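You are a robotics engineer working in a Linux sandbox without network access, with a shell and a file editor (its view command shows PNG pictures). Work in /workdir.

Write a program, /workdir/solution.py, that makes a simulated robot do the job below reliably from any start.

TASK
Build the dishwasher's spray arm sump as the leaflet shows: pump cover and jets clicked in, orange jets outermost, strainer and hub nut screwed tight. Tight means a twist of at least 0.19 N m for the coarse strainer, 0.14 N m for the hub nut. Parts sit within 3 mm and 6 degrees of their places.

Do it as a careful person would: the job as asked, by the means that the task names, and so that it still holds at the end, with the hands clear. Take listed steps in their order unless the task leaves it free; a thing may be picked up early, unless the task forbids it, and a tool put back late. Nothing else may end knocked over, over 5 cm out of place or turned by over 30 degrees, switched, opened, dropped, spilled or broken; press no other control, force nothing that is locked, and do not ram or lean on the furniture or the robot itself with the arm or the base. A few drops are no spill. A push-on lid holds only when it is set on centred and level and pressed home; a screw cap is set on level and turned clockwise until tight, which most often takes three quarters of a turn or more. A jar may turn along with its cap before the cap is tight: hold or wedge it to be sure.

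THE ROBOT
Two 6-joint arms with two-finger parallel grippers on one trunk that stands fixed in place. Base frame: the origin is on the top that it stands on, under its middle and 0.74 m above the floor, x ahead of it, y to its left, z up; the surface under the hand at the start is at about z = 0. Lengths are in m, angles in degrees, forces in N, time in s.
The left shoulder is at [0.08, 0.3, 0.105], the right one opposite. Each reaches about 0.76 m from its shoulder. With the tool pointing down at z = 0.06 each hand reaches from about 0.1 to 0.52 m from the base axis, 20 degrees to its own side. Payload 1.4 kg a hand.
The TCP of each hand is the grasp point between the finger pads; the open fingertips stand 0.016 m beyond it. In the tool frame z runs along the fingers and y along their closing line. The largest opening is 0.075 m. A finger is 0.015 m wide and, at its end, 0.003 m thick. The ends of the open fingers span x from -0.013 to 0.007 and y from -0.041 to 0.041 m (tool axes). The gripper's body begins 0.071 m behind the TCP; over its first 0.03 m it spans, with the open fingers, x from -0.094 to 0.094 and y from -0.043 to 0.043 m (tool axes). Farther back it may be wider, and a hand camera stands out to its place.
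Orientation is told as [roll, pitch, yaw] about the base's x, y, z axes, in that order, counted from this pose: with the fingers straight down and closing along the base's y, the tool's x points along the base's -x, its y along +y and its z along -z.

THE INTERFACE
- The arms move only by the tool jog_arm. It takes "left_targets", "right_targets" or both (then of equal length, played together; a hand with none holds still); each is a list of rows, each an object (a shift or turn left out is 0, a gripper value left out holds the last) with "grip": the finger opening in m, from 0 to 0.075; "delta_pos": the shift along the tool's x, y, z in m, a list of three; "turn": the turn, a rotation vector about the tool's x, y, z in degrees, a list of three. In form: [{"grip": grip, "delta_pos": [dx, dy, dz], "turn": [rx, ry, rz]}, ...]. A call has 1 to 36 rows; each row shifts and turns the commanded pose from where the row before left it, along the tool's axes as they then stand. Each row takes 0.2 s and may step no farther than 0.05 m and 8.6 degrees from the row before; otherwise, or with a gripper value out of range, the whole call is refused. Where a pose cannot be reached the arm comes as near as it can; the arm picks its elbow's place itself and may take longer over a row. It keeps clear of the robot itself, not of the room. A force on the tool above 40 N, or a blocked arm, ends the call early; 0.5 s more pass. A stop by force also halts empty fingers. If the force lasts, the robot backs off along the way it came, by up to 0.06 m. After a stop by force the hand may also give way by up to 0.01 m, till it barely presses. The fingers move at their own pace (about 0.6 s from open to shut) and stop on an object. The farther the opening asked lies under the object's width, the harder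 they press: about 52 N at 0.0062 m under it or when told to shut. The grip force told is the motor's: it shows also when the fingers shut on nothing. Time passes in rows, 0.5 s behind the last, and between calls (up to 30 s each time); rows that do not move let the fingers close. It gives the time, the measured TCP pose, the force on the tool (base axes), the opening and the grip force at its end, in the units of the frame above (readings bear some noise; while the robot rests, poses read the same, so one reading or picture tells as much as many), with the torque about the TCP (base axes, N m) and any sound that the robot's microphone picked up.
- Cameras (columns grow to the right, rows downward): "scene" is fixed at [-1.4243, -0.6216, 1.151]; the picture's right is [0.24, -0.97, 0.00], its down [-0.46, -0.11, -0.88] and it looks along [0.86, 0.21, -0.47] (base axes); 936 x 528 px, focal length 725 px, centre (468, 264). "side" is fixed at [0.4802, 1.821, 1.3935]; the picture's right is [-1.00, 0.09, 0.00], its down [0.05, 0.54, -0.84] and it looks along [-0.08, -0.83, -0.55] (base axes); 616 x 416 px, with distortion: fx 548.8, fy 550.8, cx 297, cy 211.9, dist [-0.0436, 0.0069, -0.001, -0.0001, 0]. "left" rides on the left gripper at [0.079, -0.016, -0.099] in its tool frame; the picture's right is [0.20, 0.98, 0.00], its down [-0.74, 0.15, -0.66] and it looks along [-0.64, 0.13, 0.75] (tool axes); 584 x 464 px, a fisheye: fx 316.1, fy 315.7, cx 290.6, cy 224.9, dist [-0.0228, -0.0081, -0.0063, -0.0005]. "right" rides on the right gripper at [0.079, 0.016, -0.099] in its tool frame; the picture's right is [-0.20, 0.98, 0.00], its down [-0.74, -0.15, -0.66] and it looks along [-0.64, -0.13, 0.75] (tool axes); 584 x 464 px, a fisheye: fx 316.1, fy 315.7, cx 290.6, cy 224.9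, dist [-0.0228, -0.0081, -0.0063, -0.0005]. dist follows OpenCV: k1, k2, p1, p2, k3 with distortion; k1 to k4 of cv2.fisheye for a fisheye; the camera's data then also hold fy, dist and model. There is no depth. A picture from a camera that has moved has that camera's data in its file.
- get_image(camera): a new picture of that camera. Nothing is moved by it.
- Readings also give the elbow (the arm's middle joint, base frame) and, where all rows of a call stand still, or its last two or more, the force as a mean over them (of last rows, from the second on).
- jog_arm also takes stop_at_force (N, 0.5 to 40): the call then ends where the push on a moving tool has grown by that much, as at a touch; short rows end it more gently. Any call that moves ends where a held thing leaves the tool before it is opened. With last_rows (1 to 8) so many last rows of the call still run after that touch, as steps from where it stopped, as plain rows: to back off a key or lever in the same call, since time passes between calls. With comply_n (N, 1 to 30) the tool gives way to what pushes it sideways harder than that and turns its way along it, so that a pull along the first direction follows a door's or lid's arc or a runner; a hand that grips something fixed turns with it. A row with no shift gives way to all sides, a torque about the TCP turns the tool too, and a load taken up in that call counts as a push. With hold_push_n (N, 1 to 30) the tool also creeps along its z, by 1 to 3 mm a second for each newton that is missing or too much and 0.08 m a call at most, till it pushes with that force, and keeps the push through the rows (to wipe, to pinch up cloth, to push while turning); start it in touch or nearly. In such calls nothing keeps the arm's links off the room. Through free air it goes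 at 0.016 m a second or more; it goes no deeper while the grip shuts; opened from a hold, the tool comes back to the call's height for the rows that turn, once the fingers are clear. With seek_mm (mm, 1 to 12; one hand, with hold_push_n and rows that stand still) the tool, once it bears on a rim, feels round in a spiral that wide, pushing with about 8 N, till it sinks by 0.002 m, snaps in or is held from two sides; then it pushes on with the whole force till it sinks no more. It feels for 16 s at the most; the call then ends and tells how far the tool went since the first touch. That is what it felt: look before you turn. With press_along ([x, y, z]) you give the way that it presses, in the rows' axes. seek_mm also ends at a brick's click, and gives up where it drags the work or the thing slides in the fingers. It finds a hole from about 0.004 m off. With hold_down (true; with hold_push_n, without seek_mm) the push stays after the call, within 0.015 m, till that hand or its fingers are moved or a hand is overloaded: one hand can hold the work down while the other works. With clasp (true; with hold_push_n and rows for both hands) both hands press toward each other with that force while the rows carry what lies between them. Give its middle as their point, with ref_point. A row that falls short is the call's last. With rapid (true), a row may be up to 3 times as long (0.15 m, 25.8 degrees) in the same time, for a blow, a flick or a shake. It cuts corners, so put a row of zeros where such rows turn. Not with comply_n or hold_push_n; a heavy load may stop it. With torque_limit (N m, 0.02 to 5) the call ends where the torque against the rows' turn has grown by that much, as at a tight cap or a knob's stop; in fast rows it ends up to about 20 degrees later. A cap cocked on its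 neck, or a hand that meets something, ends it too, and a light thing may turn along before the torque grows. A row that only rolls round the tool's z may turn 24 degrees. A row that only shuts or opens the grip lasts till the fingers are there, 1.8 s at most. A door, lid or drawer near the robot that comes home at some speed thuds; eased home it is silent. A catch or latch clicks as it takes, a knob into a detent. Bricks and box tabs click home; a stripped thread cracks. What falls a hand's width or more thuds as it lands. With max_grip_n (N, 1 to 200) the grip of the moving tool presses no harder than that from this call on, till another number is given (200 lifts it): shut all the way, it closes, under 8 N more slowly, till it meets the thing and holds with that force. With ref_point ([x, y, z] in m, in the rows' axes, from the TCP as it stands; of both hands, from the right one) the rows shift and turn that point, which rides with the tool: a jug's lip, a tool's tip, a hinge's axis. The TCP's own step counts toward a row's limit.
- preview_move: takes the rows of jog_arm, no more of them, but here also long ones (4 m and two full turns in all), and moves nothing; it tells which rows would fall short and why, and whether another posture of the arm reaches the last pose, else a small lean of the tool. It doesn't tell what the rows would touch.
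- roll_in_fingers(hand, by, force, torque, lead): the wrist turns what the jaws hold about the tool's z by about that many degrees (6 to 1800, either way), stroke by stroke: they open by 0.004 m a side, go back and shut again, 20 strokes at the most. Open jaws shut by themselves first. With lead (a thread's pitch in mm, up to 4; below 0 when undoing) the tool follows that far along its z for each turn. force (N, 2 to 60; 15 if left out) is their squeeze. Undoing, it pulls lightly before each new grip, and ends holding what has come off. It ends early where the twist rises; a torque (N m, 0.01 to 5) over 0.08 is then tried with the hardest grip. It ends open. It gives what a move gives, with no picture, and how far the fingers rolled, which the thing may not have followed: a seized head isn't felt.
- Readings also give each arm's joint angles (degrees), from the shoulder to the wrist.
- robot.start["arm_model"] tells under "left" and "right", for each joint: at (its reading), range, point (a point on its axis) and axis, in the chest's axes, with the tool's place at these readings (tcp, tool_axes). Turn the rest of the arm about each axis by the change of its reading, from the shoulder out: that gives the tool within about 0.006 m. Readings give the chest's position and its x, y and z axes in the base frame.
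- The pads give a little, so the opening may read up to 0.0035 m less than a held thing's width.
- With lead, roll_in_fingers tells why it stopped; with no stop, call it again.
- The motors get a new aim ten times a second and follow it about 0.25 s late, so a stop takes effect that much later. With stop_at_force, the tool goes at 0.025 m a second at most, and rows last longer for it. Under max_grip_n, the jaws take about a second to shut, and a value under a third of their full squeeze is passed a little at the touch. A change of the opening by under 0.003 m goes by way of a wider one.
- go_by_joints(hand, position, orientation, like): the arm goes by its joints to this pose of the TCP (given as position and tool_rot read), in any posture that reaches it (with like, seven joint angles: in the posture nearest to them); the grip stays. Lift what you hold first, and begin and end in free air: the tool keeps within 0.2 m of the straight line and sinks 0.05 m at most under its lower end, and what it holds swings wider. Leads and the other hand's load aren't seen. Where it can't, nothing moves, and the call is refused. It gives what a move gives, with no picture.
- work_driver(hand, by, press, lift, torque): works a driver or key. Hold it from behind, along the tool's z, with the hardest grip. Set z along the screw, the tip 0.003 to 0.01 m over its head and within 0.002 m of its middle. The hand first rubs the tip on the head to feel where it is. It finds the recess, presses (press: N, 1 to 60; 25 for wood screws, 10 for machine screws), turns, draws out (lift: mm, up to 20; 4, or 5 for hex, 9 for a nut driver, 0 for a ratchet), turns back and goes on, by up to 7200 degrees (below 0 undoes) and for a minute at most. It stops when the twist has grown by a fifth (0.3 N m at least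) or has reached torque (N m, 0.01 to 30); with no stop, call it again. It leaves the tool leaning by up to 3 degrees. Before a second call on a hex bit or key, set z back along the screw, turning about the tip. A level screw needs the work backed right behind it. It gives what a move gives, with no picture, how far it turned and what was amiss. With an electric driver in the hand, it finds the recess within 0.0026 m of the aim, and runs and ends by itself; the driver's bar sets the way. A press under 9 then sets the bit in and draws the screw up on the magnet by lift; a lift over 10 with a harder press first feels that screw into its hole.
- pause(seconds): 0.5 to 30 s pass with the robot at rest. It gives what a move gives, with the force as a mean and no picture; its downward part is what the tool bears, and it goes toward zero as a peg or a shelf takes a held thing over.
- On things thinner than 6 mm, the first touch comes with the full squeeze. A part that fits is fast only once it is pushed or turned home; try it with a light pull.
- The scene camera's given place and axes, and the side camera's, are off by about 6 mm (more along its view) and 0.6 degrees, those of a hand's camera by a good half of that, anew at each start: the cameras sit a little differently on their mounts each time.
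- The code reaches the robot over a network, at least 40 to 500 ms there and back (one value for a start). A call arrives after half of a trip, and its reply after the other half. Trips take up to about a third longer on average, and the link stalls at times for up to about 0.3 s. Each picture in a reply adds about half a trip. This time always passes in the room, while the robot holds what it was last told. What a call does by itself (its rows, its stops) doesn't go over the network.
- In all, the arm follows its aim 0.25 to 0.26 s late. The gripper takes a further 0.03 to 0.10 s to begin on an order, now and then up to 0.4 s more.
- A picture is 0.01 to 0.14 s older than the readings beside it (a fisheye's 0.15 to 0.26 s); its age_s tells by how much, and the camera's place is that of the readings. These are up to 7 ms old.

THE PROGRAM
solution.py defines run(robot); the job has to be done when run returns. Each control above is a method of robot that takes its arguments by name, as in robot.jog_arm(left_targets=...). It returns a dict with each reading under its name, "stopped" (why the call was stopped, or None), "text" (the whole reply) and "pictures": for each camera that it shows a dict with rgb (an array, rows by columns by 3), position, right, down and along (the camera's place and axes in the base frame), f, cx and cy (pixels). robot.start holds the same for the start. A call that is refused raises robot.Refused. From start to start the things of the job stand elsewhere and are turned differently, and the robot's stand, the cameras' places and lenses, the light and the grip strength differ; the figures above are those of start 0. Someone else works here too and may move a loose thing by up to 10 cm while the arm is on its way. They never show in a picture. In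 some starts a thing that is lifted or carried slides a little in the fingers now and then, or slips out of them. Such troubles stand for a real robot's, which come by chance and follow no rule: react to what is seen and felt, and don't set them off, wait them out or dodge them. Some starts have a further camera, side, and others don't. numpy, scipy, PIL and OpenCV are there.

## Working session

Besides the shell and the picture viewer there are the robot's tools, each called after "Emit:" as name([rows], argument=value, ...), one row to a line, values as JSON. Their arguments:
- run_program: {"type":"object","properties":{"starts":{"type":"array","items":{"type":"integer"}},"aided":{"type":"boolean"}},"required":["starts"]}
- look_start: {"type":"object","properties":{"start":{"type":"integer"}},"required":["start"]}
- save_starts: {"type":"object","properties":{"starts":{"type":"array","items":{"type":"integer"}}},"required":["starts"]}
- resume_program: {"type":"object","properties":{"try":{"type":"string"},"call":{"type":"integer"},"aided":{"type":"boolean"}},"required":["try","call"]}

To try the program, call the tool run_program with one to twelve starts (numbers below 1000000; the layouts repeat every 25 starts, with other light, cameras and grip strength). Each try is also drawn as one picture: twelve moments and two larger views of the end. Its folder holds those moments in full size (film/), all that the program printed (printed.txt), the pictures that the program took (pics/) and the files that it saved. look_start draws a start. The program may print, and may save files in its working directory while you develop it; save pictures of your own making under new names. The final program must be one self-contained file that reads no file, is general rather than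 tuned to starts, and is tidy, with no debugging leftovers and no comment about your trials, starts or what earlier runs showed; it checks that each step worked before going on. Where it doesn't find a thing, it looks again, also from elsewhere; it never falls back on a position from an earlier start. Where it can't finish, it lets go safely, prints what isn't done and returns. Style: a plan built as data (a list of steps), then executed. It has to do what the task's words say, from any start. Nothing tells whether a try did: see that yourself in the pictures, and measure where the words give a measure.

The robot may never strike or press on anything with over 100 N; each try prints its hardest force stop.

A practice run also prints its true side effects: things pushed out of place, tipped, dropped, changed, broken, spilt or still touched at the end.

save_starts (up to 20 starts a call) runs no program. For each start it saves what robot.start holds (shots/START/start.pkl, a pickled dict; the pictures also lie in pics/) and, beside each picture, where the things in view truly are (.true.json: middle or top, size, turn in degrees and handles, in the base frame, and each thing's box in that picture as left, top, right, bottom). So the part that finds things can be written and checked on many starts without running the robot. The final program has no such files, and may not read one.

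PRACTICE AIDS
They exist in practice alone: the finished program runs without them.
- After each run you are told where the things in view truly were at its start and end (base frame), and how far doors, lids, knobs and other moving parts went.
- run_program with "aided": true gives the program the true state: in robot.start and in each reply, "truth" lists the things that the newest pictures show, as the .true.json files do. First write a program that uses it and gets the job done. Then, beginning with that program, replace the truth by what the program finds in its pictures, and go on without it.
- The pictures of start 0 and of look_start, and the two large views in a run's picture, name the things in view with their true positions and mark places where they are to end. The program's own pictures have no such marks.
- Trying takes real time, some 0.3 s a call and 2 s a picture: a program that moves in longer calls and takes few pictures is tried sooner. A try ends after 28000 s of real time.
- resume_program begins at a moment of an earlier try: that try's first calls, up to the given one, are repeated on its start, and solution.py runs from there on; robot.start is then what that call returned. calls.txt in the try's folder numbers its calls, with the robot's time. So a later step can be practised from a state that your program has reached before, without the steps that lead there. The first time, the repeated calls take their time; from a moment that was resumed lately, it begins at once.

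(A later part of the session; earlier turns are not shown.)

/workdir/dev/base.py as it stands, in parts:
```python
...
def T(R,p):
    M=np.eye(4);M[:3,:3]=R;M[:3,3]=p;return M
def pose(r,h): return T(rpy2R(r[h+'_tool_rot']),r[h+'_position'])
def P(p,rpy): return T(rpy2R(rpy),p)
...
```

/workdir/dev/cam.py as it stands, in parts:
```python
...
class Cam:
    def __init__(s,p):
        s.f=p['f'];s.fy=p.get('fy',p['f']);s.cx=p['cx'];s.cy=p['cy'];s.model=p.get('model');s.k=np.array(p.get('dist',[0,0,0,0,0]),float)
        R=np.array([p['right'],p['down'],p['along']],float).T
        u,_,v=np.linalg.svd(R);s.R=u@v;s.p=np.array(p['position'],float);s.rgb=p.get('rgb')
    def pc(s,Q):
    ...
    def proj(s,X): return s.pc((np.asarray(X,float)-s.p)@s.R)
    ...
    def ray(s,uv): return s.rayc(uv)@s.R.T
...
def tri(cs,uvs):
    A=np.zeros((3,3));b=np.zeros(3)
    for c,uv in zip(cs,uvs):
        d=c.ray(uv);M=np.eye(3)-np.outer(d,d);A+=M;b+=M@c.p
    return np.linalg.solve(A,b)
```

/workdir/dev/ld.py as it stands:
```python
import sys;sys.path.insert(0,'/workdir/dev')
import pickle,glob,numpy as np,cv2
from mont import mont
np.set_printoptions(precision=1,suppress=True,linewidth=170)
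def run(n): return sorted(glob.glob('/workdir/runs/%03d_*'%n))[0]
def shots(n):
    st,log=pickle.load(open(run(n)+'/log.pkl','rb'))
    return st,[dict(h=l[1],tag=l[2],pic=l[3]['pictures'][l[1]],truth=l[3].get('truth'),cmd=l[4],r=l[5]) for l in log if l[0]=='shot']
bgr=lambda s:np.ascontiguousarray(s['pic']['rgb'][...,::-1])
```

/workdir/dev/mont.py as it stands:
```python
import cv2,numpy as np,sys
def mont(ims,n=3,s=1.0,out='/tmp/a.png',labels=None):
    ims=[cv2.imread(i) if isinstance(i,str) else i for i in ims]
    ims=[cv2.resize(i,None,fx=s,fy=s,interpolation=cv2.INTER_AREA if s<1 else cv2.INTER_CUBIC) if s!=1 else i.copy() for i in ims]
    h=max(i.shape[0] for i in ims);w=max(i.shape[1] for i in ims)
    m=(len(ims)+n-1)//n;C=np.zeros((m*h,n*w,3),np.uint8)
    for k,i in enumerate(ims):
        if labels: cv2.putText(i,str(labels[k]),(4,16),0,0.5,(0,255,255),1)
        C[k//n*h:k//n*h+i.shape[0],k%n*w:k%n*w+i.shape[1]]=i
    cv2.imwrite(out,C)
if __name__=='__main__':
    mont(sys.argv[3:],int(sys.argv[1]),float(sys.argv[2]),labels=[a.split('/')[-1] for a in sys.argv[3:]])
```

View /tmp/a.png

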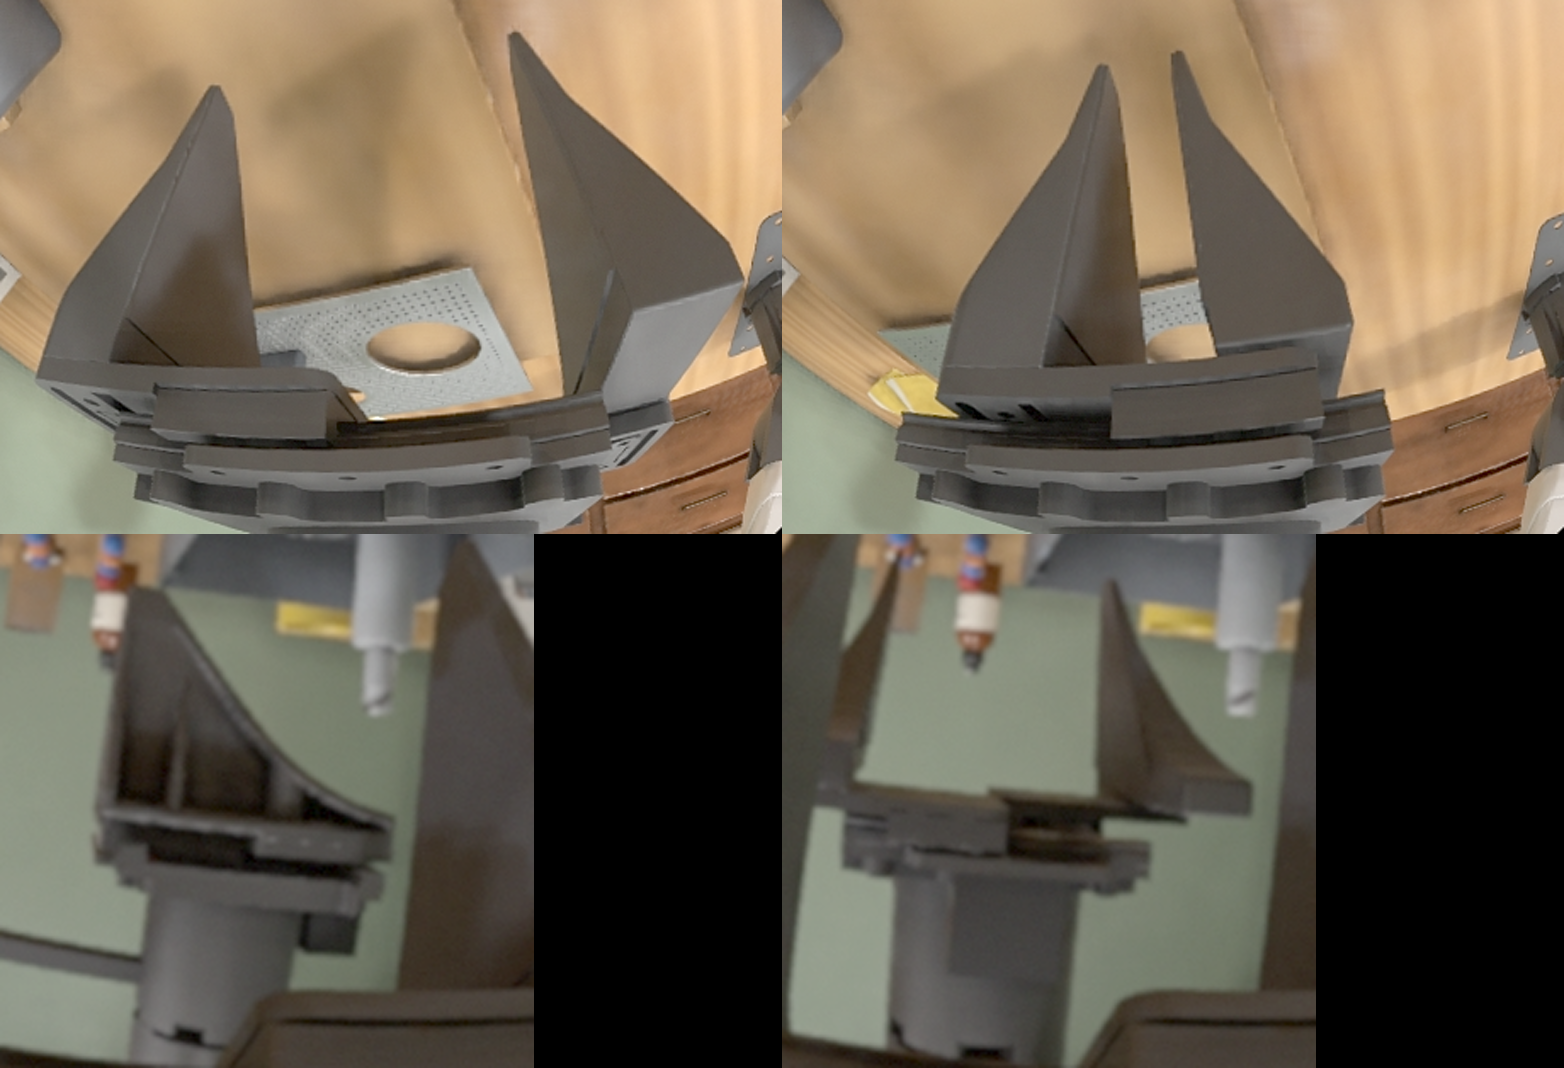

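```bash
mkdir -p /workdir/src && cd /workdir && cat > src/a_geometry.py <<'EOF'
"""Builds the dishwasher's spray arm sump as the leaflet shows.

The hand cameras do all the measuring. Each picture is matched with edge models of the sump, its
board and the parts; that tells where the hand truly is, how a part sits in the fingers and how far
it is from its seat. Poses are 4 x 4 matrices, lengths are in m, the models' own sizes in mm.
"""
from collections import namedtuple
from dataclasses import dataclass, field

import cv2
import numpy as np
from scipy.spatial.transform import Rotation

MM = 0.001
X, Y, Z = np.eye(3)


# ---------------------------------------------------------------- geometry

def unit(v):
    v = np.asarray(v, float)
    return v / (np.linalg.norm(v, axis=-1, keepdims=True) + 1e-12)


def spin(rotvec):
    """Rotation matrix of a rotation vector in degrees."""
    return cv2.Rodrigues(np.radians(np.asarray(rotvec, float)))[0]


def spin_of(matrix):
    """Rotation vector in degrees of a rotation matrix."""
    return Rotation.from_matrix(matrix[:3, :3]).as_rotvec(degrees=True)


def frame(position=(0, 0, 0), rotation=np.eye(3)):
    pose = np.eye(4)
    pose[:3, :3], pose[:3, 3] = rotation, position
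    return pose


def inverse(pose):
    return frame(-pose[:3, :3].T @ pose[:3, 3], pose[:3, :3].T)


def carry(pose, points):
    return np.asarray(points, float) @ pose[:3, :3].T + pose[:3, 3]


def shifted(pose, by):
    return frame(by) @ pose


def turn_about(pivot, rotvec):
    rotation = spin(rotvec)
    return frame(pivot - rotation @ pivot, rotation)


def angle_between(a, b):
    return np.degrees(np.arccos(np.clip(unit(a) @ unit(b), -1, 1)))


def swing(a, b):
    """The shortest rotation vector that takes direction a to direction b."""
    return unit(np.cross(a, b)) * angle_between(a, b)


def heading(degrees):
    return np.array([np.cos(np.radians(degrees)), np.sin(np.radians(degrees)), 0])


def bearing(v):
    return np.degrees(np.arctan2(v[1], v[0]))


def wrap(degrees, period=360):
    return (degrees + period / 2) % period - period / 2


def between(a, b, share):
    """The pose that lies this share of the way from a to b."""
    rotation = spin(share * spin_of(b @ inverse(a))) @ a[:3, :3]
    return frame(a[:3, 3] + share * (b[:3, 3] - a[:3, 3]), rotation)


def gap(a, b):
    """Distance and angle between two poses."""
    return np.linalg.norm(a[:3, 3] - b[:3, 3]), np.linalg.norm(spin_of(b @ inverse(a)))
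EOF
cat > src/b_shapes.py <<'EOF'
from a_geometry import *  # DEV


# ---------------------------------------------------------------- edge models

# A paint tells how a surface stands out from what lies behind it, as weights on the logarithms
# of brightness, red over green and green over blue.
LIGHT, DARK = (1, 0, 0), (-1, 0, 0)
WHITE, BLACK, GREY = (0.8, -0.5, -0.5), (-0.8, -0.4, -0.4), (-0.15, -0.8, -0.8)
RED, GREEN, BLUE = (0, 1, -0.2), (0, -0.8, 0.1), (0, -0.5, -0.5)
YELLOW, ORANGE = (0.1, -0.3, 0.8), (0.1, 0.7, 0.7)
EITHER = (0, 0, 0)

Edges = namedtuple("Edges", "point tangent outward paint")


def join(groups):
    return Edges(*(np.concatenate(column) for column in zip(*groups)))


class Shape:
    """A rigid thing as a camera sees it: sharp edges, round outlines, and solids that hide them."""

    def __init__(self):
        self.sharp = np.zeros((0, 6, 3))
        self.cones, self.tubes, self.boxes = [], [], []

    def add_edge(self, point, tangent, face, other_face, paint, crease):
        """Edge points between two faces. Where both faces show, the crease's paint counts."""
        crease = (np.nan,) * 3 if crease is None else crease
        columns = np.broadcast_arrays(point * MM, tangent, face, other_face, paint, crease)
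        self.sharp = np.concatenate([self.sharp, np.stack(columns, axis=1)])

    def circle(self, radius, z, paint, at=(0, 0), faces=((0, 1), (1, 0)), crease=LIGHT):
        """A round edge; its two faces are given by their normals as (radial, upward)."""
        count = int(np.clip(2.6 * radius, 16, 64))
        ring = np.array([heading(a) for a in np.arange(count) * 360 / count])
        normals = [unit(ring * radial + Z * upward) for radial, upward in faces]
        self.add_edge(ring * radius + [*at, z], np.cross(Z, ring), *normals, paint, crease)
        return self

    def lathe(self, profile, paint, at=(0, 0), bore=0, crease=None):
        """A turned body, by the (radius, z) corners of its outside from the bottom up."""
        corners = np.array([(0, profile[0][1]), *profile, (0, profile[-1][1])], float)
        normals = unit(np.diff(corners, axis=0)[:, ::-1] * [1, -1])
        for (radius, z), below, above in zip(profile, normals, normals[1:]):
            if below[0] * above[1] - below[1] * above[0] > 0.01:
                self.circle(radius, z, paint, at, (above, below), crease)
        for (r0, z0), (r1, z1) in zip(profile, profile[1:]):
            if z1 > z0:
                self.cones.append((np.array([*at, r0, z0, r1, z1]) * MM, paint))
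                self.tubes.append(np.array([*at, bore, min(r0, r1), z0, z1]) * MM)
        return self

    def hole(self, radius, z, at=(0, 0), paint=LIGHT, crease=LIGHT, up=1):
        return self.circle(radius, z, paint, at, ((0, up), (-1, 0)), crease)

    def line(self, start, end, face, other_face, paint, crease=None, step=6):
        start, end = np.array(start, float), np.array(end, float)
        count = max(2, int(np.linalg.norm(end - start) / step))
        points = start + np.outer((np.arange(count) + 0.5) / count, end - start)
        self.add_edge(points, unit(end - start), unit(face), unit(other_face), paint, crease)
        return self

    def prism(self, outline, z0, z1, paint, crease=LIGHT, step=6, foot=True):
        """The top and bottom edges of an upright body with an anticlockwise outline."""
        for a, b in zip(outline, [*outline[1:], outline[0]]):
            side = (b[1] - a[1], a[0] - b[0], 0)
            self.line((*a, z1), (*b, z1), Z, side, paint, crease, step)
            if foot:
                self.line((*a, z0), (*b, z0), side, -Z, paint, None, step)
        return self

    def solid(self, low, high):
        self.boxes.append(np.array([low, high]) * MM)
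        return self

    def edges(self, eye):
        """The edges that face an eye in the shape's own frame, hidden or not."""
        point, tangent, face, other, paint, crease = self.sharp.transpose(1, 0, 2)
        sight = unit(eye - point)
        shows, other_shows = (face * sight).sum(1) > 0, (other * sight).sum(1) > 0
        outline = shows != other_shows
        keep = outline | (shows & other_shows & ~np.isnan(crease[:, 0]))
        outward = np.where(outline[:, None], face + other, other - face)
        paint = np.where(outline[:, None], paint, crease)
        groups = [Edges(point[keep], tangent[keep], outward[keep], paint[keep])]
        for (x, y, r0, z0, r1, z1), cone_paint in self.cones:
            offset, slope = eye - [x, y, z0], (r1 - r0) / (z1 - z0)
            cosine = (r0 + slope * offset[2]) / (np.hypot(*offset[:2]) + 1e-9)
            if abs(cosine) >= 1:
                continue
            count = max(1, int((z1 - z0) / 0.0025))
            height = (np.arange(count)[:, None] + 0.5) / count * (z1 - z0)
            for side in (-1, 1):
                out = heading(bearing(offset) + side * np.degrees(np.arccos(cosine)))
                along = Z + slope * out
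                points = [x, y, z0] + r0 * out + height * along
                groups.append(Edges(*np.broadcast_arrays(points, unit(along), out, cone_paint)))
        return join(groups)

    def hides(self, points, eye, margin=-0.0004):
        """Which points have one of the solids, grown by the margin, between them and the eye."""
        sight = eye - points
        sight = np.where(np.abs(sight) < 1e-9, 1e-9, sight)
        hidden = np.zeros(len(points), bool)
        for low, high in self.boxes:
            t0, t1 = (low - margin - points) / sight, (high + margin - points) / sight
            enter, leave = np.minimum(t0, t1).max(1), np.maximum(t0, t1).min(1)
            hidden |= np.maximum(enter, 0) < np.minimum(leave, 1)
        for x, y, bore, radius, z0, z1 in self.tubes:
            ends = (np.array([[z0 - margin], [z1 + margin]]) - points[:, 2]) / sight[:, 2]
            enter, leave = np.maximum(ends.min(0), 0), np.minimum(ends.max(0), 1)
            start, run = points[:, :2] - [x, y], sight[:, :2]
            nearest = np.clip(-(start * run).sum(1) / (run * run).sum(1), enter, leave)
            least, first, last = (np.hypot(*(start + run * t[:, None]).T)
                                  for t in (nearest, enter, leave))
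            hidden |= ((enter < leave) & (least < radius + margin)
                       & (np.maximum(first, last) > bore - margin))
        return hidden


def rectangle(half_x, half_y, at=(0, 0)):
    return [(at[0] + sx * half_x, at[1] + sy * half_y)
            for sx, sy in ((-1, -1), (1, -1), (1, 1), (-1, 1))]
EOF
cat > src/d_matching.py <<'EOF'
from b_shapes import *  # DEV


# ---------------------------------------------------------------- pictures

class Lens:
    """The fisheye of a hand camera."""

    def __init__(self, picture):
        self.focal = np.array([picture["f"], picture.get("fy", picture["f"])])
        self.centre = np.array([picture["cx"], picture["cy"]])
        self.terms = np.append(np.array(picture.get("dist", [0] * 4))[3::-1], 1)

    def project(self, points):
        off_axis = np.hypot(points[..., 0], points[..., 1]) + 1e-12
        angle = np.arctan2(off_axis, points[..., 2])
        bent = np.minimum(angle, 1.3)
        radius = angle * np.polyval(self.terms, bent * bent)
        return self.centre + self.focal * points[..., :2] * (radius / off_axis)[..., None]

    def rays(self, pixels):
        flat = (np.asarray(pixels, float) - self.centre) / self.focal
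        radius = angle = np.hypot(flat[..., 0], flat[..., 1]) + 1e-12
        for _ in range(8):
            angle = radius / np.polyval(self.terms, angle * angle)
        sideways = flat * (np.sin(angle) / radius)[..., None]
        return np.concatenate([sideways, np.cos(angle)[..., None]], axis=-1)


def camera_pose(picture):
    axes = np.array([picture["right"], picture["down"], picture["along"]], float).T
    return frame(picture["position"], Rotation.from_matrix(axes).as_matrix())


def sample(image, pixels):
    return cv2.remap(image, pixels.astype(np.float32), None, cv2.INTER_LINEAR,
                     borderMode=cv2.BORDER_REPLICATE)


class View:
    """A picture, the pose of its camera, and the mask of the pixels that show the room."""

    def __init__(self, picture):
        self.lens, self.pose = Lens(picture), camera_pose(picture)
        self.rgb = np.asarray(picture["rgb"])
        self.colour = cv2.GaussianBlur(self.rgb.astype(np.float32), (0, 0), 0.7)
        red, green, blue = np.log(self.colour + 10).transpose(2, 0, 1)
        self.tone = np.dstack([(red + green + blue) / 3, red - green, green - blue])
        rows, columns = np.indices(red.shape)
        off_centre = np.hypot(columns - self.lens.centre[0], rows - self.lens.centre[1])
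        self.free = off_centre < self.lens.focal[0] * 0.96
        self.free[:3] = self.free[-3:] = self.free[:, :3] = self.free[:, -3:] = False

    @property
    def eye(self):
        return self.pose[:3, 3]

    def project(self, points):
        return self.lens.project(carry(inverse(self.pose), points))

    def rays(self, pixels):
        return self.lens.rays(pixels) @ self.pose[:3, :3].T

    def at_height(self, pixels, z):
        rays = self.rays(pixels)
        return self.eye + rays * ((z - self.eye[2]) / np.minimum(rays[..., 2:], -0.02))

    def shows(self, pixels):
        limits = np.array(self.free.shape[::-1]) - 1
        columns, rows = np.moveaxis(np.clip(np.rint(pixels), 0, limits).astype(int), -1, 0)
        return self.free[rows, columns]

    def visible(self, shape, pose, others=()):
        """The shape's edges that this view shows, in the shape's frame."""
        eye = carry(inverse(pose), self.eye)
        edges = shape.edges(eye)
        points = carry(pose, edges.point)
        keep = self.shows(self.project(points))
        keep[keep] = ~shape.hides(edges.point[keep], eye)
        for other, other_pose in others:
            into = inverse(other_pose)
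            keep[keep] = ~other.hides(carry(into, points[keep]), carry(into, self.eye), 0.0003)
        return Edges(*(column[keep] for column in edges))

    def trace(self, edges, pose):
        """Pixels of the edges and their outward normals in the picture."""
        pixels, ahead, outside = self.project(carry(pose, [
            edges.point, edges.point + 1e-4 * edges.tangent, edges.point + 1e-4 * edges.outward]))
        normals = unit((ahead - pixels)[:, ::-1] * [1, -1])
        return pixels, normals * np.sign(((outside - pixels) * normals).sum(1, keepdims=True))

    def find(self, pixels, normals, paint, reach):
        """For each edge point, how far out along its normal the edge shows, and how clearly."""
        steps = np.arange(-np.ceil(2 * reach) - 5, np.ceil(2 * reach) + 6) / 2
        track = pixels[:, None] + steps[:, None] * normals[:, None]
        aside = normals[:, None, ::-1] * [1, -1]
        tone, colour = (sum(sample(image, track + k * aside) for k in (-1, 0, 1)) / 3
                        for image in (self.tone, self.colour))
        drop = contrast(tone[:, :-4] - tone[:, 4:], paint[:, None])
        peak = np.zeros(drop.shape, bool)
        peak[:, 1:-1] = (drop[:, 1:-1] >= drop[:, :-2]) & (drop[:, 1:-1] > drop[:, 2:])
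        clarity = np.where(peak & (drop > 0.035), drop / (np.abs(drop) + 0.12), 0)
        best = (clarity * np.exp(-(steps[2:-2] / reach) ** 2)).argmax(1)
        index = np.arange(len(best))
        change = colour[:, :-4] - colour[:, 4:]
        slope = (change * unit(change[index, best])[:, None]).sum(2)
        near = np.clip(best[:, None] + np.arange(-2, 3), 1, slope.shape[1] - 2)
        top = near[index, slope[index[:, None], near].argmax(1)]
        before, middle, after = (slope[index, top + k] for k in (-1, 0, 1))
        fraction = np.clip((after - before) / np.maximum(4 * middle - 2 * (before + after), 1e-6),
                           -0.5, 0.5)
        return steps[top + 2] + fraction / 2, clarity[index, best]


def contrast(change, paint):
    """How much a change of tone looks like stepping from the paint off its edge."""
    return np.where(paint.any(-1), (change * paint).sum(-1), 0.8 * np.abs(change).max(-1))


# ---------------------------------------------------------------- matching models with pictures

Match = namedtuple("Match", "pose support count spread")


def freedom(pivot, shift, turn, axes=np.eye(3)):
    """The ways in which a pose may be off, as twists of one standard deviation each."""
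    shifts = np.broadcast_to(shift, 3)[:, None] * axes.T
    turns = np.radians(np.broadcast_to(turn, 3))[:, None] * axes.T
    return np.block([[shifts, np.zeros((3, 3))], [np.cross(pivot, turns), turns]])


def screw(twist):
    """The motion that a twist (shift at the origin, turn in radians) makes."""
    angle = np.linalg.norm(twist[3:]) + 1e-9
    cross = np.cross(np.eye(3), twist[3:] / angle)
    bend = (np.eye(3) + (1 - np.cos(angle)) / angle * cross
            + (1 - np.sin(angle) / angle) * cross @ cross)
    return frame(bend @ twist[:3], spin(np.degrees(twist[3:])))


def pixel_motion(view, points, ways):
    """How the pixels of these points move with each of the twists."""
    motion = ways[:, None, :3] + np.cross(ways[:, None, 3:], points)
    return (view.project(points + 0.01 * motion) - view.project(points)) / 0.01


def refine(views, shape, pose, ways, others=(), reaches=(6, 4, 3, 2, 1.5, 1.5), start=None):
    """Draws a shape onto the edges that the views show, within the given ways."""
    amounts = np.zeros(len(ways)) if start is None else start.copy()
    found = total = 0
    for reach in reaches:
        now = screw(amounts @ ways) @ pose
        slopes, offsets, clarities = [np.zeros((0, len(ways)))], [[]], [[]]
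        for view in views:
            edges = view.visible(shape, now, others)
            if len(edges.point):
                pixels, normals = view.trace(edges, now)
                offset, clarity = view.find(pixels, normals, edges.paint, reach)
                motion = pixel_motion(view, carry(now, edges.point), ways)
                slopes.append((motion * normals).sum(2).T)
                offsets.append(offset)
                clarities.append(clarity)
        slope, offset, clarity = map(np.concatenate, (slopes, offsets, clarities))
        step, left = np.zeros(len(ways)), offset
        for _ in range(4):
            weight = clarity / (1 + (left / (0.45 * reach)) ** 2) ** 2 / (0.6 * reach) ** 2
            stiffness = slope.T @ (slope * weight[:, None]) + np.eye(len(ways))
            step = np.linalg.solve(stiffness, slope.T @ (weight * offset) - amounts)
            left = offset - slope @ step
        amounts += step
        found, total = (np.minimum(2 * clarity, 1) * np.exp(-left ** 2 / 2)).sum(), len(left)
    spread = np.linalg.cholesky(np.linalg.inv(stiffness)).T @ ways
    return Match(screw(amounts @ ways) @ pose, found / max(total, 1), found, spread)


def search(view, shape, pose, ways, others=(), keep=4):
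    """Like refine, but for a first guess that may be many pixels off."""
    edges = view.visible(shape, pose, others)
    if len(edges.point) < 10:
        return Match(pose, 0, 0, ways)
    edges = Edges(*(column[::len(column) // 300 + 1] for column in edges))
    pixels, normals = view.trace(edges, pose)
    motion = pixel_motion(view, carry(pose, edges.point), ways)
    across = (motion * normals).sum(2)
    sizes, axes = np.linalg.eigh(across @ across.T / len(pixels))
    random = np.random.default_rng(0)
    amounts = np.zeros((1, len(ways)))
    for scatter, blur, count, survivors in ((99, 4, 1500, 30), (4, 2.5, 1200, 30), (2, 1.5, 900, 30)):
        widths = np.minimum(1.2, scatter / np.sqrt(np.maximum(sizes, 1e-9)))
        noise = random.normal(size=(count, len(ways))) * widths @ axes.T
        amounts = np.vstack([amounts, amounts[np.arange(count) % len(amounts)] + noise])
        moved = pixels + np.tensordot(amounts, motion, 1)
        tone = cv2.GaussianBlur(view.tone, (0, 0), blur)
        change = sample(tone, moved - blur * normals) - sample(tone, moved + blur * normals)
        drop = contrast(change, edges.paint) * view.shows(moved)
        score = (drop / (np.abs(drop) + 0.15)).sum(1) - 0.5 * (amounts ** 2).sum(1)
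        amounts = distinct(amounts[np.argsort(-score)[:300]], across, blur / 2, survivors)
    matches = [refine([view], shape, pose, ways, others, (4, 3, 2, 1.5, 1.5), start)
               for start in distinct(amounts, across, 3, keep)]
    return max(matches, key=lambda match: match.count)


def distinct(amounts, across, apart, count):
    """The first few guesses that differ from each other by more than so many pixels."""
    looks, chosen = amounts @ across, []
    while len(amounts) and len(chosen) < count:
        chosen.append(amounts[0])
        far = np.sqrt(((looks - looks[0]) ** 2).mean(1)) > apart
        amounts, looks = amounts[far], looks[far]
    return np.array(chosen)
EOF
cat > dev/fing0.py <<'EOF'
from ld import *
from cam import *
from base import *
st,S=shots(5)
pts={'L':{'tipo':((211,87),(1099,66)),'tipi':((219,86),(1107,65)),'tipfar':((233,114),(1117,96)),'bend':((165,167),(1067,140)),'shoulder':((65,293),(962,296)),'base':((37,379),(938,397)),'inbase':((112,360),(1044,366))},
'R':{'tipi':((509,34),(1172,53)),'tipo':((519,33),(1182,51)),'bend':((570,96),(1212,120)),'shoulder':((729,241),(1339,278)),'base':((743,282),(1353,320)),'inbase':((630,311),(1217,345))}}
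for side,sg in(('L',-1),('R',1)):
    cs=[]
    for i in(2,5):
        c=Cam(S[i]['pic']);M=pose(S[i]['r'],'right');c.R=M[:3,:3].T@c.R;c.p=M[:3,:3].T@(c.p-M[:3,3])
        if side=='L':print(c.p*1000,c.R.T*1000)
        c.p[1]-=sg*S[i]['r']['right_gripper_width']/2;cs.append(c)
    for n,(a,b) in pts[side].items():
        a=(70+(a[0]+.5)/1.7-.5,150+(a[1]+.5)/1.7-.5);b=(70+(b[0]-782+.5)/1.7-.5,150+(b[1]+.5)/1.7-.5)
        Xp=tri(cs,[a,b]);print(side,n,Xp*1000,cs[0].proj(Xp)-a)
    if side=='L':
        c=cs[0]
        for a in[(237,150),(243,220),(250,290),(259,360)]:
            d=c.ray((70+a[0]/1.7,150+a[1]/1.7));print((c.p+d*(-0.0005-c.p[1])/d[1])*1000)
EOF
cd dev; python3 fing0.py
```

```text
[ 79.5  16.1 -99.2] [[-201.9  979.4   -1.3]
 [-738.1 -153.  -657.1]
 [-643.7 -131.7  753.8]]
[ 79.3  16.2 -99.2] [[-202.4  979.3   -1.6]
 [-738.3 -153.7 -656.7]
 [-643.4 -131.7  754.1]]
L tipo [ 8.6 -5.  10.3] [-0.  -0.1]
L tipi [ 7.8 -3.3 11.4] [-0.  -0.2]
L tipfar [-2.8 -3.4 12.2] [-0. -0.]
L bend [ 10.7  -8.5 -19.5] [-0.5 -2.2]
L shoulder [  7.1 -26.7 -51.8] [0.  1.2]
L base [  6.9 -27.2 -72.1] [-0.   0.8]
L inbase [  8.   -8.2 -66.6] [0.  0.5]
[-5.3 -0.5 -0.4]
[-16.4  -0.5 -14.9]
[-26.9  -0.5 -29.5]
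[-37.7  -0.5 -44.4]
R tipi [ 8.6 -2.6 10.5] [0.  0.1]
R tipo [ 8.7 -0.2 10.5] [-0.  -0.1]
R bend [  8.7   5.  -16.4] [0.1 0.7]
R shoulder [ 11.   21.1 -59. ] [-0.1 -0.5]
R base [  8.2  22.2 -65.2] [-0.2 -1.4]
R inbase [  7.6   2.2 -65. ] [0.  0.1]
```

```bash
cd /workdir; cat > dev/fit.py <<'EOF'
"""offline: fit model sizes and per-view poses to pictures"""
import sys;sys.path.insert(0,'/workdir/src')
from ld import *
from d_matching import *
def vis_mask(view,shape,pose,others=()):
    eye=carry(inverse(pose),view.eye);e=shape.edges(eye);pts=carry(pose,e.point)
    keep=view.shows(view.project(pts))&~shape.hides(e.point,eye)
    for o,op in others: keep&=~o.hides(carry(inverse(op),pts),carry(inverse(op),view.eye),.0003)
    return e,keep,eye
def bundle(build,P,free,items,reaches=(4,3,2,2,1.5,1.5),sig=3.,verbose=True):
    """items: dict(view,pose,ways,arg[,others,group]); poses of a group share their amounts"""
    P=dict(P);P0=dict(P);n=len(free);off={};N=n
    for i,it in enumerate(items):
        g=it.setdefault('group',('own',i))
        if g not in off: off[g]=N;N+=len(it['ways'])
    am=np.zeros(N)
    for reach in reaches:
        cache={};Js=[];os_=[];cs=[]
        for it in items:
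            a=it.get('arg');o=off[it['group']];k=len(it['ways'])
            if a not in cache: cache[a]=[build(P,a)]+[build({**P,f:P[f]+1e-3},a) for f in free]
            sh=cache[a];now=screw(am[o:o+k]@it['ways'])@it['pose'];v=it['view'];it['now']=now
            e,keep,eye=vis_mask(v,sh[0],now,it.get('others',()))
            it['n']=keep.sum()
            if not keep.any(): continue
            ek=Edges(*(c[keep] for c in e));px,nr=v.trace(ek,now);of,cl=v.find(px,nr,ek.paint,reach)
            J=np.zeros((len(px),N));J[:,o:o+k]=(pixel_motion(v,carry(now,ek.point),it['ways'])*nr).sum(2).T
            for j in range(n):
                e2=sh[1+j].edges(eye)
                if len(e2.point)==len(e.point): J[:,j]=((v.project(carry(now,e2.point[keep]))-px)*nr).sum(1)/1e-3*sig
            Js.append(J);os_.append(of);cs.append(cl);it['sup']=(np.minimum(2*cl,1)*np.exp(-of**2/2)).mean()
        J,of,cl=map(np.concatenate,(Js,os_,cs));left=of
        for _ in range(4):
            w=cl/(1+(left/(.45*reach))**2)**2/(.6*reach)**2
            H=J.T@(J*w[:,None])+np.eye(N);st=np.linalg.solve(H,J.T@(w*of)-am);left=of-J@st
        am+=st
        for j,f in enumerate(free): P[f]=P0[f]+am[j]*sig
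    sd=np.sqrt(np.diag(np.linalg.inv(H)))
    for it in items:
        o=off[it['group']];it['am']=am[o:o+len(it['ways'])];it['now']=screw(it['am']@it['ways'])@it['pose']
    if verbose: print(' '.join('%s=%.2f(%.2f)'%(f,P[f],sd[j]*sig) for j,f in enumerate(free)));print('support',np.round([it.get('sup',0) for it in items],2).tolist()[:70])
    return P
def draw(view,things,s=2,box=None,gamma=1,others=(),mask=False):
    im=view.rgb[...,::-1].copy()
    if gamma!=1: im=(255*(im/255.)**gamma).astype(np.uint8)
    if mask: im[~view.free]=im[~view.free]//2+np.array([60,0,60],np.uint8)
    im=cv2.resize(im,None,fx=s,fy=s,interpolation=cv2.INTER_CUBIC)
    for shape,pose in things:
        e=view.visible(shape,pose,others)
        if not len(e.point): continue
        px,nr=view.trace(e,pose);of,cl=view.find(px,nr,e.paint,1.5)
        for p,o,c in zip(px,of,cl):
            cv2.circle(im,tuple(int(round(((q+.5)*s-.5)*16)) for q in p),18,(0,255,0) if c>.2 and abs(o)<1 else (0,0,255),-1,cv2.LINE_AA,4)
    if box is not None:
        x0,y0,x1,y1=[int(max(0,b)*s) for b in box];im=im[y0:y1,x0:x1]
    return np.ascontiguousarray(im)
DOWN=np.diag([-1.,1,-1])
def tool(r,h): return frame(r[h+'_position'],Rotation.from_euler('xyz',r[h+'_tool_rot'],degrees=True).as_matrix()@DOWN)
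EOF
cat > dev/fing1.py <<'EOF'
from fit import *
P=dict(t1=2.3,y2=6.8,z2=-13,x2=7,y3=24,z3=-50,x3=7,y4=24.5,x4=7,yb=4.9,xb=7,xc=-4,zc=16,xd=-11,yd=.9,xe=-40,ye=4,x1=7,z1=16,y0=0)
def build(P,w):
    s=Shape();g=type('g',(),P)
    for side in(-1,1):
        f=lambda x,y,z:(x,side*(y+w/2),z)
        out=(0,side,.3);inn=(0,-side,-.06);far=(-1,0,.7)
        A=[f(g.x1,g.t1,g.z1),f(g.x2,g.y2,g.z2),f(g.x3,g.y3,g.z3),f(g.x4,g.y4,-60)]
        for a,b,o in zip(A,A[1:],((0,side,.15),(0,side,.46),(0,side,0))): s.line(a,b,X,o,BLACK,None,2)
        s.line(f(g.x1,g.y0,g.z1),f(g.xb,g.yb,-58),X,inn,BLACK,None,2)
        s.line(f(g.x1,g.y0,g.z1),A[0],X,Z,BLACK,None,1)
        C=[f(g.x1,g.y0,g.z1),f(g.xc,g.y0,g.zc),f(g.xd,g.yd,3),f(g.xe,g.ye,-36)]
        for a,b,o,stp in zip(C,C[1:],(Z,far,far),(1.5,2,3)): s.line(a,b,inn,o,BLACK,None,stp)
    return s
def item(pic,r,h,g):
    v=View(pic);v.pose=inverse(tool(r,h))@v.pose
    return dict(view=v,pose=np.eye(4),ways=freedom(v.eye,.004,.4),arg=round(r[h+'_gripper_width']*1000,1) if r[h+'_gripper_width']<.07 else 74.9,group=g)
items=[]
for s in range(24):
    st=pickle.load(open(f'../shots/{s}/start.pkl','rb'))
    for h in('left','right'): items.append(item(st['pictures'][h],st,h,(s,h)))
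st,S=shots(5)
items+=[item(s['pic'],s['r'],s['h'],(9,s['h'])) for s in S if s['tag']=='fing' and s['r'][s['h']+'_gripper_width']>.001]*1
first={}
for it in items:
    if it['group'] not in first: first[it['group']]=search(it['view'],build(P,it['arg']),np.eye(4),it['ways']).pose
    it['pose']=first[it['group']]
P=bundle(build,P,[k for k in P if k not in('x1','z1')],items,(3,3,2,2,1.5,1.5,1.5),sig=2)
for h in('left','right'):
    D=np.array([np.r_[(carry(inverse(it['now']),it['view'].eye)-it['view'].eye)*1000,spin_of(it['now'])] for it in items[:48] if it['group'][1]==h])
    print(h,D.mean(0),D.std(0), np.mean([it['view'].eye for it in items if it['group'][1]==h],0)*1000)
mont([draw(it['view'],[(build(P,it['arg']),it['now'])],1.7,(70,150,530,400),.6) for it in (items[1],items[14],items[51],items[54])],2)
EOF
cd dev; time python3 fing1.py
```

```text
t1=2.81(0.07) y2=7.33(0.09) z2=-11.42(0.27) x2=7.55(0.15) y3=24.79(0.15) z3=-53.54(0.30) x3=7.71(0.23) y4=27.61(0.35) x4=2.70(0.50) yb=3.25(0.17) xb=7.05(1.73) xc=-3.68(0.19) zc=16.13(0.19) xd=-15.88(0.29) yd=0.08(0.06) xe=-50.21(0.42) ye=2.26(0.08) y0=0.03(0.06)
support [0.93, 0.94, 0.94, 0.85, 0.93, 0.86, 0.95, 0.9, 0.92, 0.91, 0.91, 0.9, 0.94, 0.93, 0.94, 0.92, 0.93, 0.91, 0.77, 0.78, 0.92, 0.89, 0.93, 0.88, 0.91, 0.91, 0.9, 0.84, 0.94, 0.83, 0.93, 0.93, 0.94, 0.92, 0.92, 0.9, 0.93, 0.92, 0.93, 0.82, 0.94, 0.88, 0.93, 0.9, 0.94, 0.88, 0.92, 0.88, 0.94, 0.94, 0.87, 0.83, 0.73, 0.8, 0.81, 0.82]
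left [1.  0.4 1.1 0.1 0.1 0. ] [2.4 2.2 3.  0.2 0.2 0.1] [ 79.1 -16.4 -99.2]
right [ 2.7  0.9 -0.9  0.   0.1  0. ] [3.6 2.  3.3 0.1 0.2 0.1] [ 79.2  16.3 -99.1]
real	0m7.395s
user	0m11.373s
sys	0m0.840s
```

View /tmp/a.png

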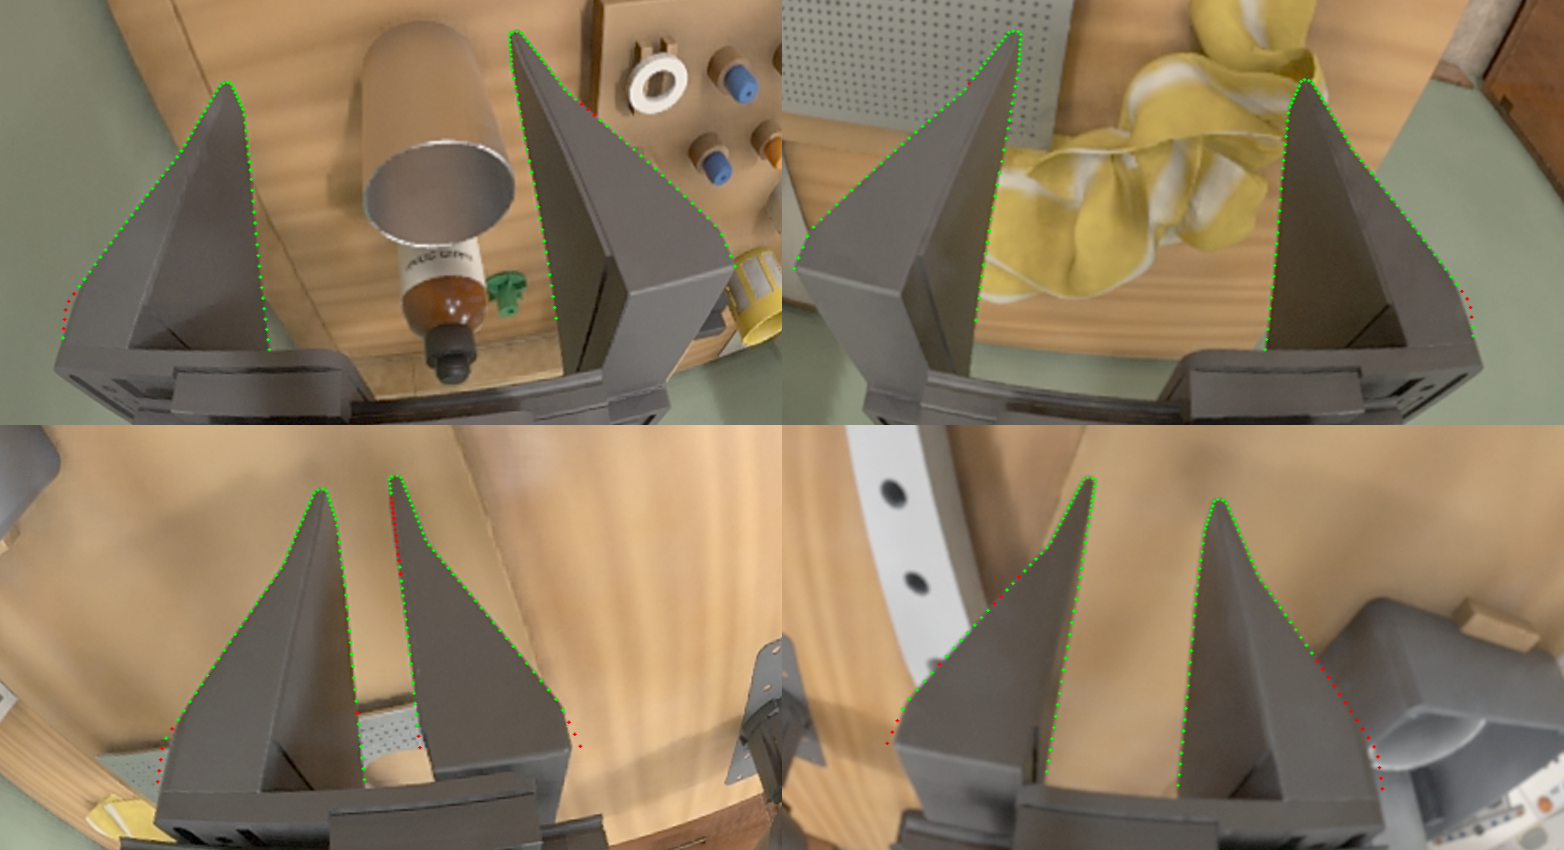

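```bash
cd /workdir; cat > src/c_gripper.py <<'EOF'
from b_shapes import *  # DEV


# ---------------------------------------------------------------- the gripper, in the tool frame

OPEN, TIP = 0.075, 0.016
FINGER_BACK = [(5.35, 2.8, 16), (5.9, 7.3, -11.4), (6.1, 24.8, -53.5)]
FINGER_FRONT = [(5.35, 0, 16), (5.4, 3.25, -58)]
FINGER_FAR = [(-5.35, 0, 16), (-17.5, 0.1, 3), (-51.9, 2.3, -36)]
FINGER_PIECES = [
    [(5.4, 0, 16), (5.4, 2.8, 16), (-5.4, 0, 16), (-5.4, 2.8, 16), (5.9, 7.3, -11.4),
     (5.4, 1, -11.4), (-17.5, 0, 3), (-30, 1, -11.4), (-30, 7, -11.4)],
    [(5.9, 7.3, -11.4), (5.4, 1, -11.4), (-30, 1, -11.4), (-30, 7, -11.4), (6.1, 25, -53),
     (6, 25.5, -76), (5.4, 3, -76), (-74, 3.5, -60), (-74, 25, -62)],
]
PALM = [(x, y, z) for x in (-90, 9) for y in (-48, 48) for z in (-62, -104)]


def finger_points(points, side, opening):
    return (np.array(points, float) + Y * opening / MM / 2) * [1, side, 1]


def finger_shape(opening):
    shape = Shape()
    for side in (-1, 1):
        back, front, far = (finger_points(points, side, opening)
                            for points in (FINGER_BACK, FINGER_FRONT, FINGER_FAR))
        pad, slope = (0, -side, -0.06), (-1, 0, 0.7)
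        for start, end, face, other, step in (
                (back[0], back[1], X, (0, side, 0.15), 2), (back[1], back[2], X, (0, side, 0.46), 2),
                (front[0], front[1], X, pad, 2), (front[0], back[0], X, Z, 1),
                (front[0], far[0], pad, Z, 1.5), (far[0], far[1], pad, slope, 2),
                (far[1], far[2], pad, slope, 3)):
            shape.line(start, end, face, other, BLACK, None, step)
    return shape


def filled(corners, count):
    """Points along all lines between the corners of a convex piece."""
    corners = np.array(corners, float)
    first, second = np.triu_indices(len(corners), 1)
    shares = np.linspace(0, 1, count)[:, None, None]
    return (corners[first] * (1 - shares) + corners[second] * shares).reshape(-1, 3)


def gripper_pieces(opening, count=5):
    fingers = [finger_points(filled(piece, count), side, opening) * MM
               for side in (-1, 1) for piece in FINGER_PIECES]
    return fingers + [filled(PALM, count) * MM]


def cover_up(view, pieces, margin=2):
    """Takes convex pieces, given as points in the base frame, out of what the view shows."""
    covered = np.zeros(view.free.shape, np.uint8)
    for points in pieces:
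        hull = cv2.convexHull(np.rint(view.project(points)).astype(np.int32))
        cv2.fillConvexPoly(covered, hull, 1)
    view.free &= cv2.dilate(covered, np.ones((2 * margin + 1,) * 2, np.uint8)) == 0
EOF
cat >> dev/fit.py <<'EOF'
from c_gripper import *
def mount_of(pic,r,h):
    v=View(pic);v.pose=inverse(tool(r,h))@v.pose
    m=search(v,finger_shape(r[h+'_gripper_width']),np.eye(4),freedom(v.eye,.004,.3))
    return inverse(m.pose)@v.pose
def views(n,start):
    st,S=shots(n);s0=pickle.load(open(f'/workdir/shots/{start}/start.pkl','rb'))
    M={h:mount_of(s0['pictures'][h],s0,h) for h in('left','right')}
    for s in S:
        h=s['h']
        if h not in M: continue
        v=View(s['pic']);s['tool']=tool(s['r'],h);v.pose=s['tool']@M[h];s['mount']=M[h]
        cover_up(v,[carry(s['tool'],p) for p in gripper_pieces(s['r'][h+'_gripper_width'])]);s['view']=v
    return S
EOF
cat > dev/sump1.py <<'EOF'
from fit import *
P=dict(tx=432,ty=-160,hx=79,hy=125,wall=3,top=72,floor=22,px=436,py=-232,pz=34,pro=24,pri=21,vx=391,vy=-165,vz=41,vro=10,vri=5,fx=421,fy=-88,fz=46,fro=31,fri=28,ox=463,oy=-160,osz=108,osr=13,otr=7,otz=144,
 bx0=223,bx1=523,by0=-521,by1=241,jr=7,jz=41,jtr=5,hr=10,hz=30,wro=16,wri=8,vr=10,vlow=42,sz=41,sr=2,cx=345,cz=26,cy0=-235,cy1=-85)
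def build(P,_):
    g=type('g',(),P);s=Shape()
    c=3
    for (a,b,n) in [((-1,-1),(1,-1),-Y),((1,-1),(1,1),X),((1,1),(-1,1),Y),((-1,1),(-1,-1),-X)]:
        d=unit(np.r_[np.subtract(b,a),0])*6
        p=lambda q,w,z:np.array([g.tx+q[0]*(g.hx-w),g.ty+q[1]*(g.hy-w),z])
        s.line(p(a,0,g.top)+d,p(b,0,g.top)-d,Z,n,GREY,LIGHT)
        s.line(p(a,g.wall,g.top)+d,p(b,g.wall,g.top)-d,Z,-n,LIGHT,LIGHT)
        s.line(p(a,0,18)+d,p(b,0,18)-d,n,-Z,GREY)
        s.solid(np.minimum(p(a,0,18),p(b,g.wall,g.top)),np.maximum(p(a,0,18),p(b,g.wall,g.top)))
    s.solid((g.tx-g.hx,g.ty-g.hy,18),(g.tx+g.hx,g.ty+g.hy,g.floor))
    for x,y,z,ro,ri in((g.px,g.py,g.pz,g.pro,g.pri),(g.vx,g.vy,g.vz,g.vro,g.vri),(g.fx,g.fy,g.fz,g.fro,g.fri)):
        s.circle(ro,z,LIGHT,(x,y)).hole(ri,z,(x,y));s.tubes.append(np.array([x,y,ri,ro,g.floor,z])*MM)
    s.lathe([(g.osr,60),(g.osr,g.osz),(g.otr,g.osz),(g.otr,g.otz)],EITHER,(g.ox,g.oy),crease=LIGHT)
    s.tubes.append(np.array([g.ox,g.oy,0,g.osr,g.floor,61])*MM)
    s.circle(g.sr,g.sz,LIGHT,(g.px,g.py))
    s.prism([(g.bx0,g.by0),(g.bx1,g.by0),(g.bx1,g.by1),(g.bx0,g.by1)],0,18,EITHER,LIGHT,8,False)
    s.solid((g.cx,g.cy0,18),(g.cx+8,g.cy1,g.cz))
    for x in(265,323):
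        for y in(-355,-403,-451):
            s.lathe([(g.jr,g.hz),(g.jr,g.jz),(g.jtr,44)],ORANGE if y==-403 else BLUE,(x,y))
            s.hole(1.5,44,(x,y))
    s.lathe([(g.wro,26),(g.wro,30)],WHITE,(263,-498),g.wri).hole(g.wri,30,(263,-498),WHITE,None)
    s.lathe([(g.vr,g.vlow),(g.vr,49.5)],RED,(323,-500))
    return s
if __name__=='__main__':
    S=views(5,9);S=[s for i,s in enumerate(S) if s['h']=='right' and (s['tag']=='v' or i%6==2 and s['tag'][0]=='j')]
    V=[s['view'] for s in S]
    s0=pickle.load(open('../shots/1/start.pkl','rb'));M=mount_of(s0['pictures']['right'],s0,'right')
    L=pickle.load(open(run(4)+'/log.pkl','rb'));nom=None
    for h,r in L[1:15]:
        v=View(r['pictures']['right'])
        if nom is None: nom=inverse(tool(s0,'right'))@camera_pose(s0['pictures']['right'])
        t=v.pose@inverse(nom);v.pose=t@M;cover_up(v,[carry(t,p) for p in gripper_pieces(.075)]);V.append(v)
    items=[];sh=build(P,0)
    for v in V:
        w=freedom(v.eye,.007,2.);m=search(v,sh,np.eye(4),w)
        items.append(dict(view=v,pose=m.pose,ways=w*2))
    free=[k for k in P if k not in('floor','hr','cx','cz','cy0','cy1')]
    for k in range(2):
        P=bundle(build,P,free,items,(6,5,4,3,3,2,2,1.5,1.5),verbose=k==1);sh=build(P,0)
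        for it in items:
            m=search(it['view'],sh,np.eye(4),it['ways']/2);m2=refine([it['view']],sh,it['now'],it['ways']/2,reaches=(1.5,))
            it['pose']=m.pose if m.count>m2.count else it['now']
    pickle.dump((P,[(it['view'],it['now']) for it in items]),open('/tmp/sump.pkl','wb'))
    mont([draw(items[i]['view'],[(sh,items[i]['now'])],1.35,(0,0,584,380),mask=True) for i in(2,12,23,31)],2)
EOF
cd dev; time python3 sump1.py
```

```text
tx=430.76(0.16) ty=-159.54(0.18) hx=79.56(0.11) hy=124.90(0.15) wall=3.02(0.04) top=74.89(0.12) px=436.20(0.15) py=-227.94(0.12) pz=36.12(0.15) pro=23.81(0.04) pri=20.34(0.04) vx=391.21(0.13) vy=-162.78(0.17) vz=43.12(0.16) vro=11.13(0.04) vri=5.95(0.05) fx=421.17(0.17) fy=-85.39(0.25) fz=51.20(0.17) fro=33.26(0.05) fri=29.94(0.05) ox=463.30(0.20) oy=-159.55(0.17) osz=110.48(0.16) osr=15.92(0.04) otr=7.98(0.05) otz=144.09(0.17) bx0=223.23(0.09) bx1=520.83(0.23) by0=-523.92(0.12) by1=243.67(1.23) jr=7.66(0.03) jz=40.43(0.16) jtr=5.80(0.06) hz=30.11(0.08) wro=15.94(0.05) wri=8.95(0.09) vr=9.72(0.09) vlow=42.00(3.00) sz=39.76(0.17) sr=1.71(0.07)
support [0.79, 0.78, 0.84, 0.84, 0.84, 0.85, 0.84, 0.84, 0.84, 0.8, 0.85, 0.81, 0.81, 0.8, 0.81, 0.85, 0.8, 0.79, 0.84, 0.74, 0.76, 0.79, 0.77, 0.72, 0.78, 0.78, 0.72, 0.75, 0.71, 0.8, 0.8, 0.78]
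real	1m6.580s
user	1m25.651s
sys	0m1.481s
```

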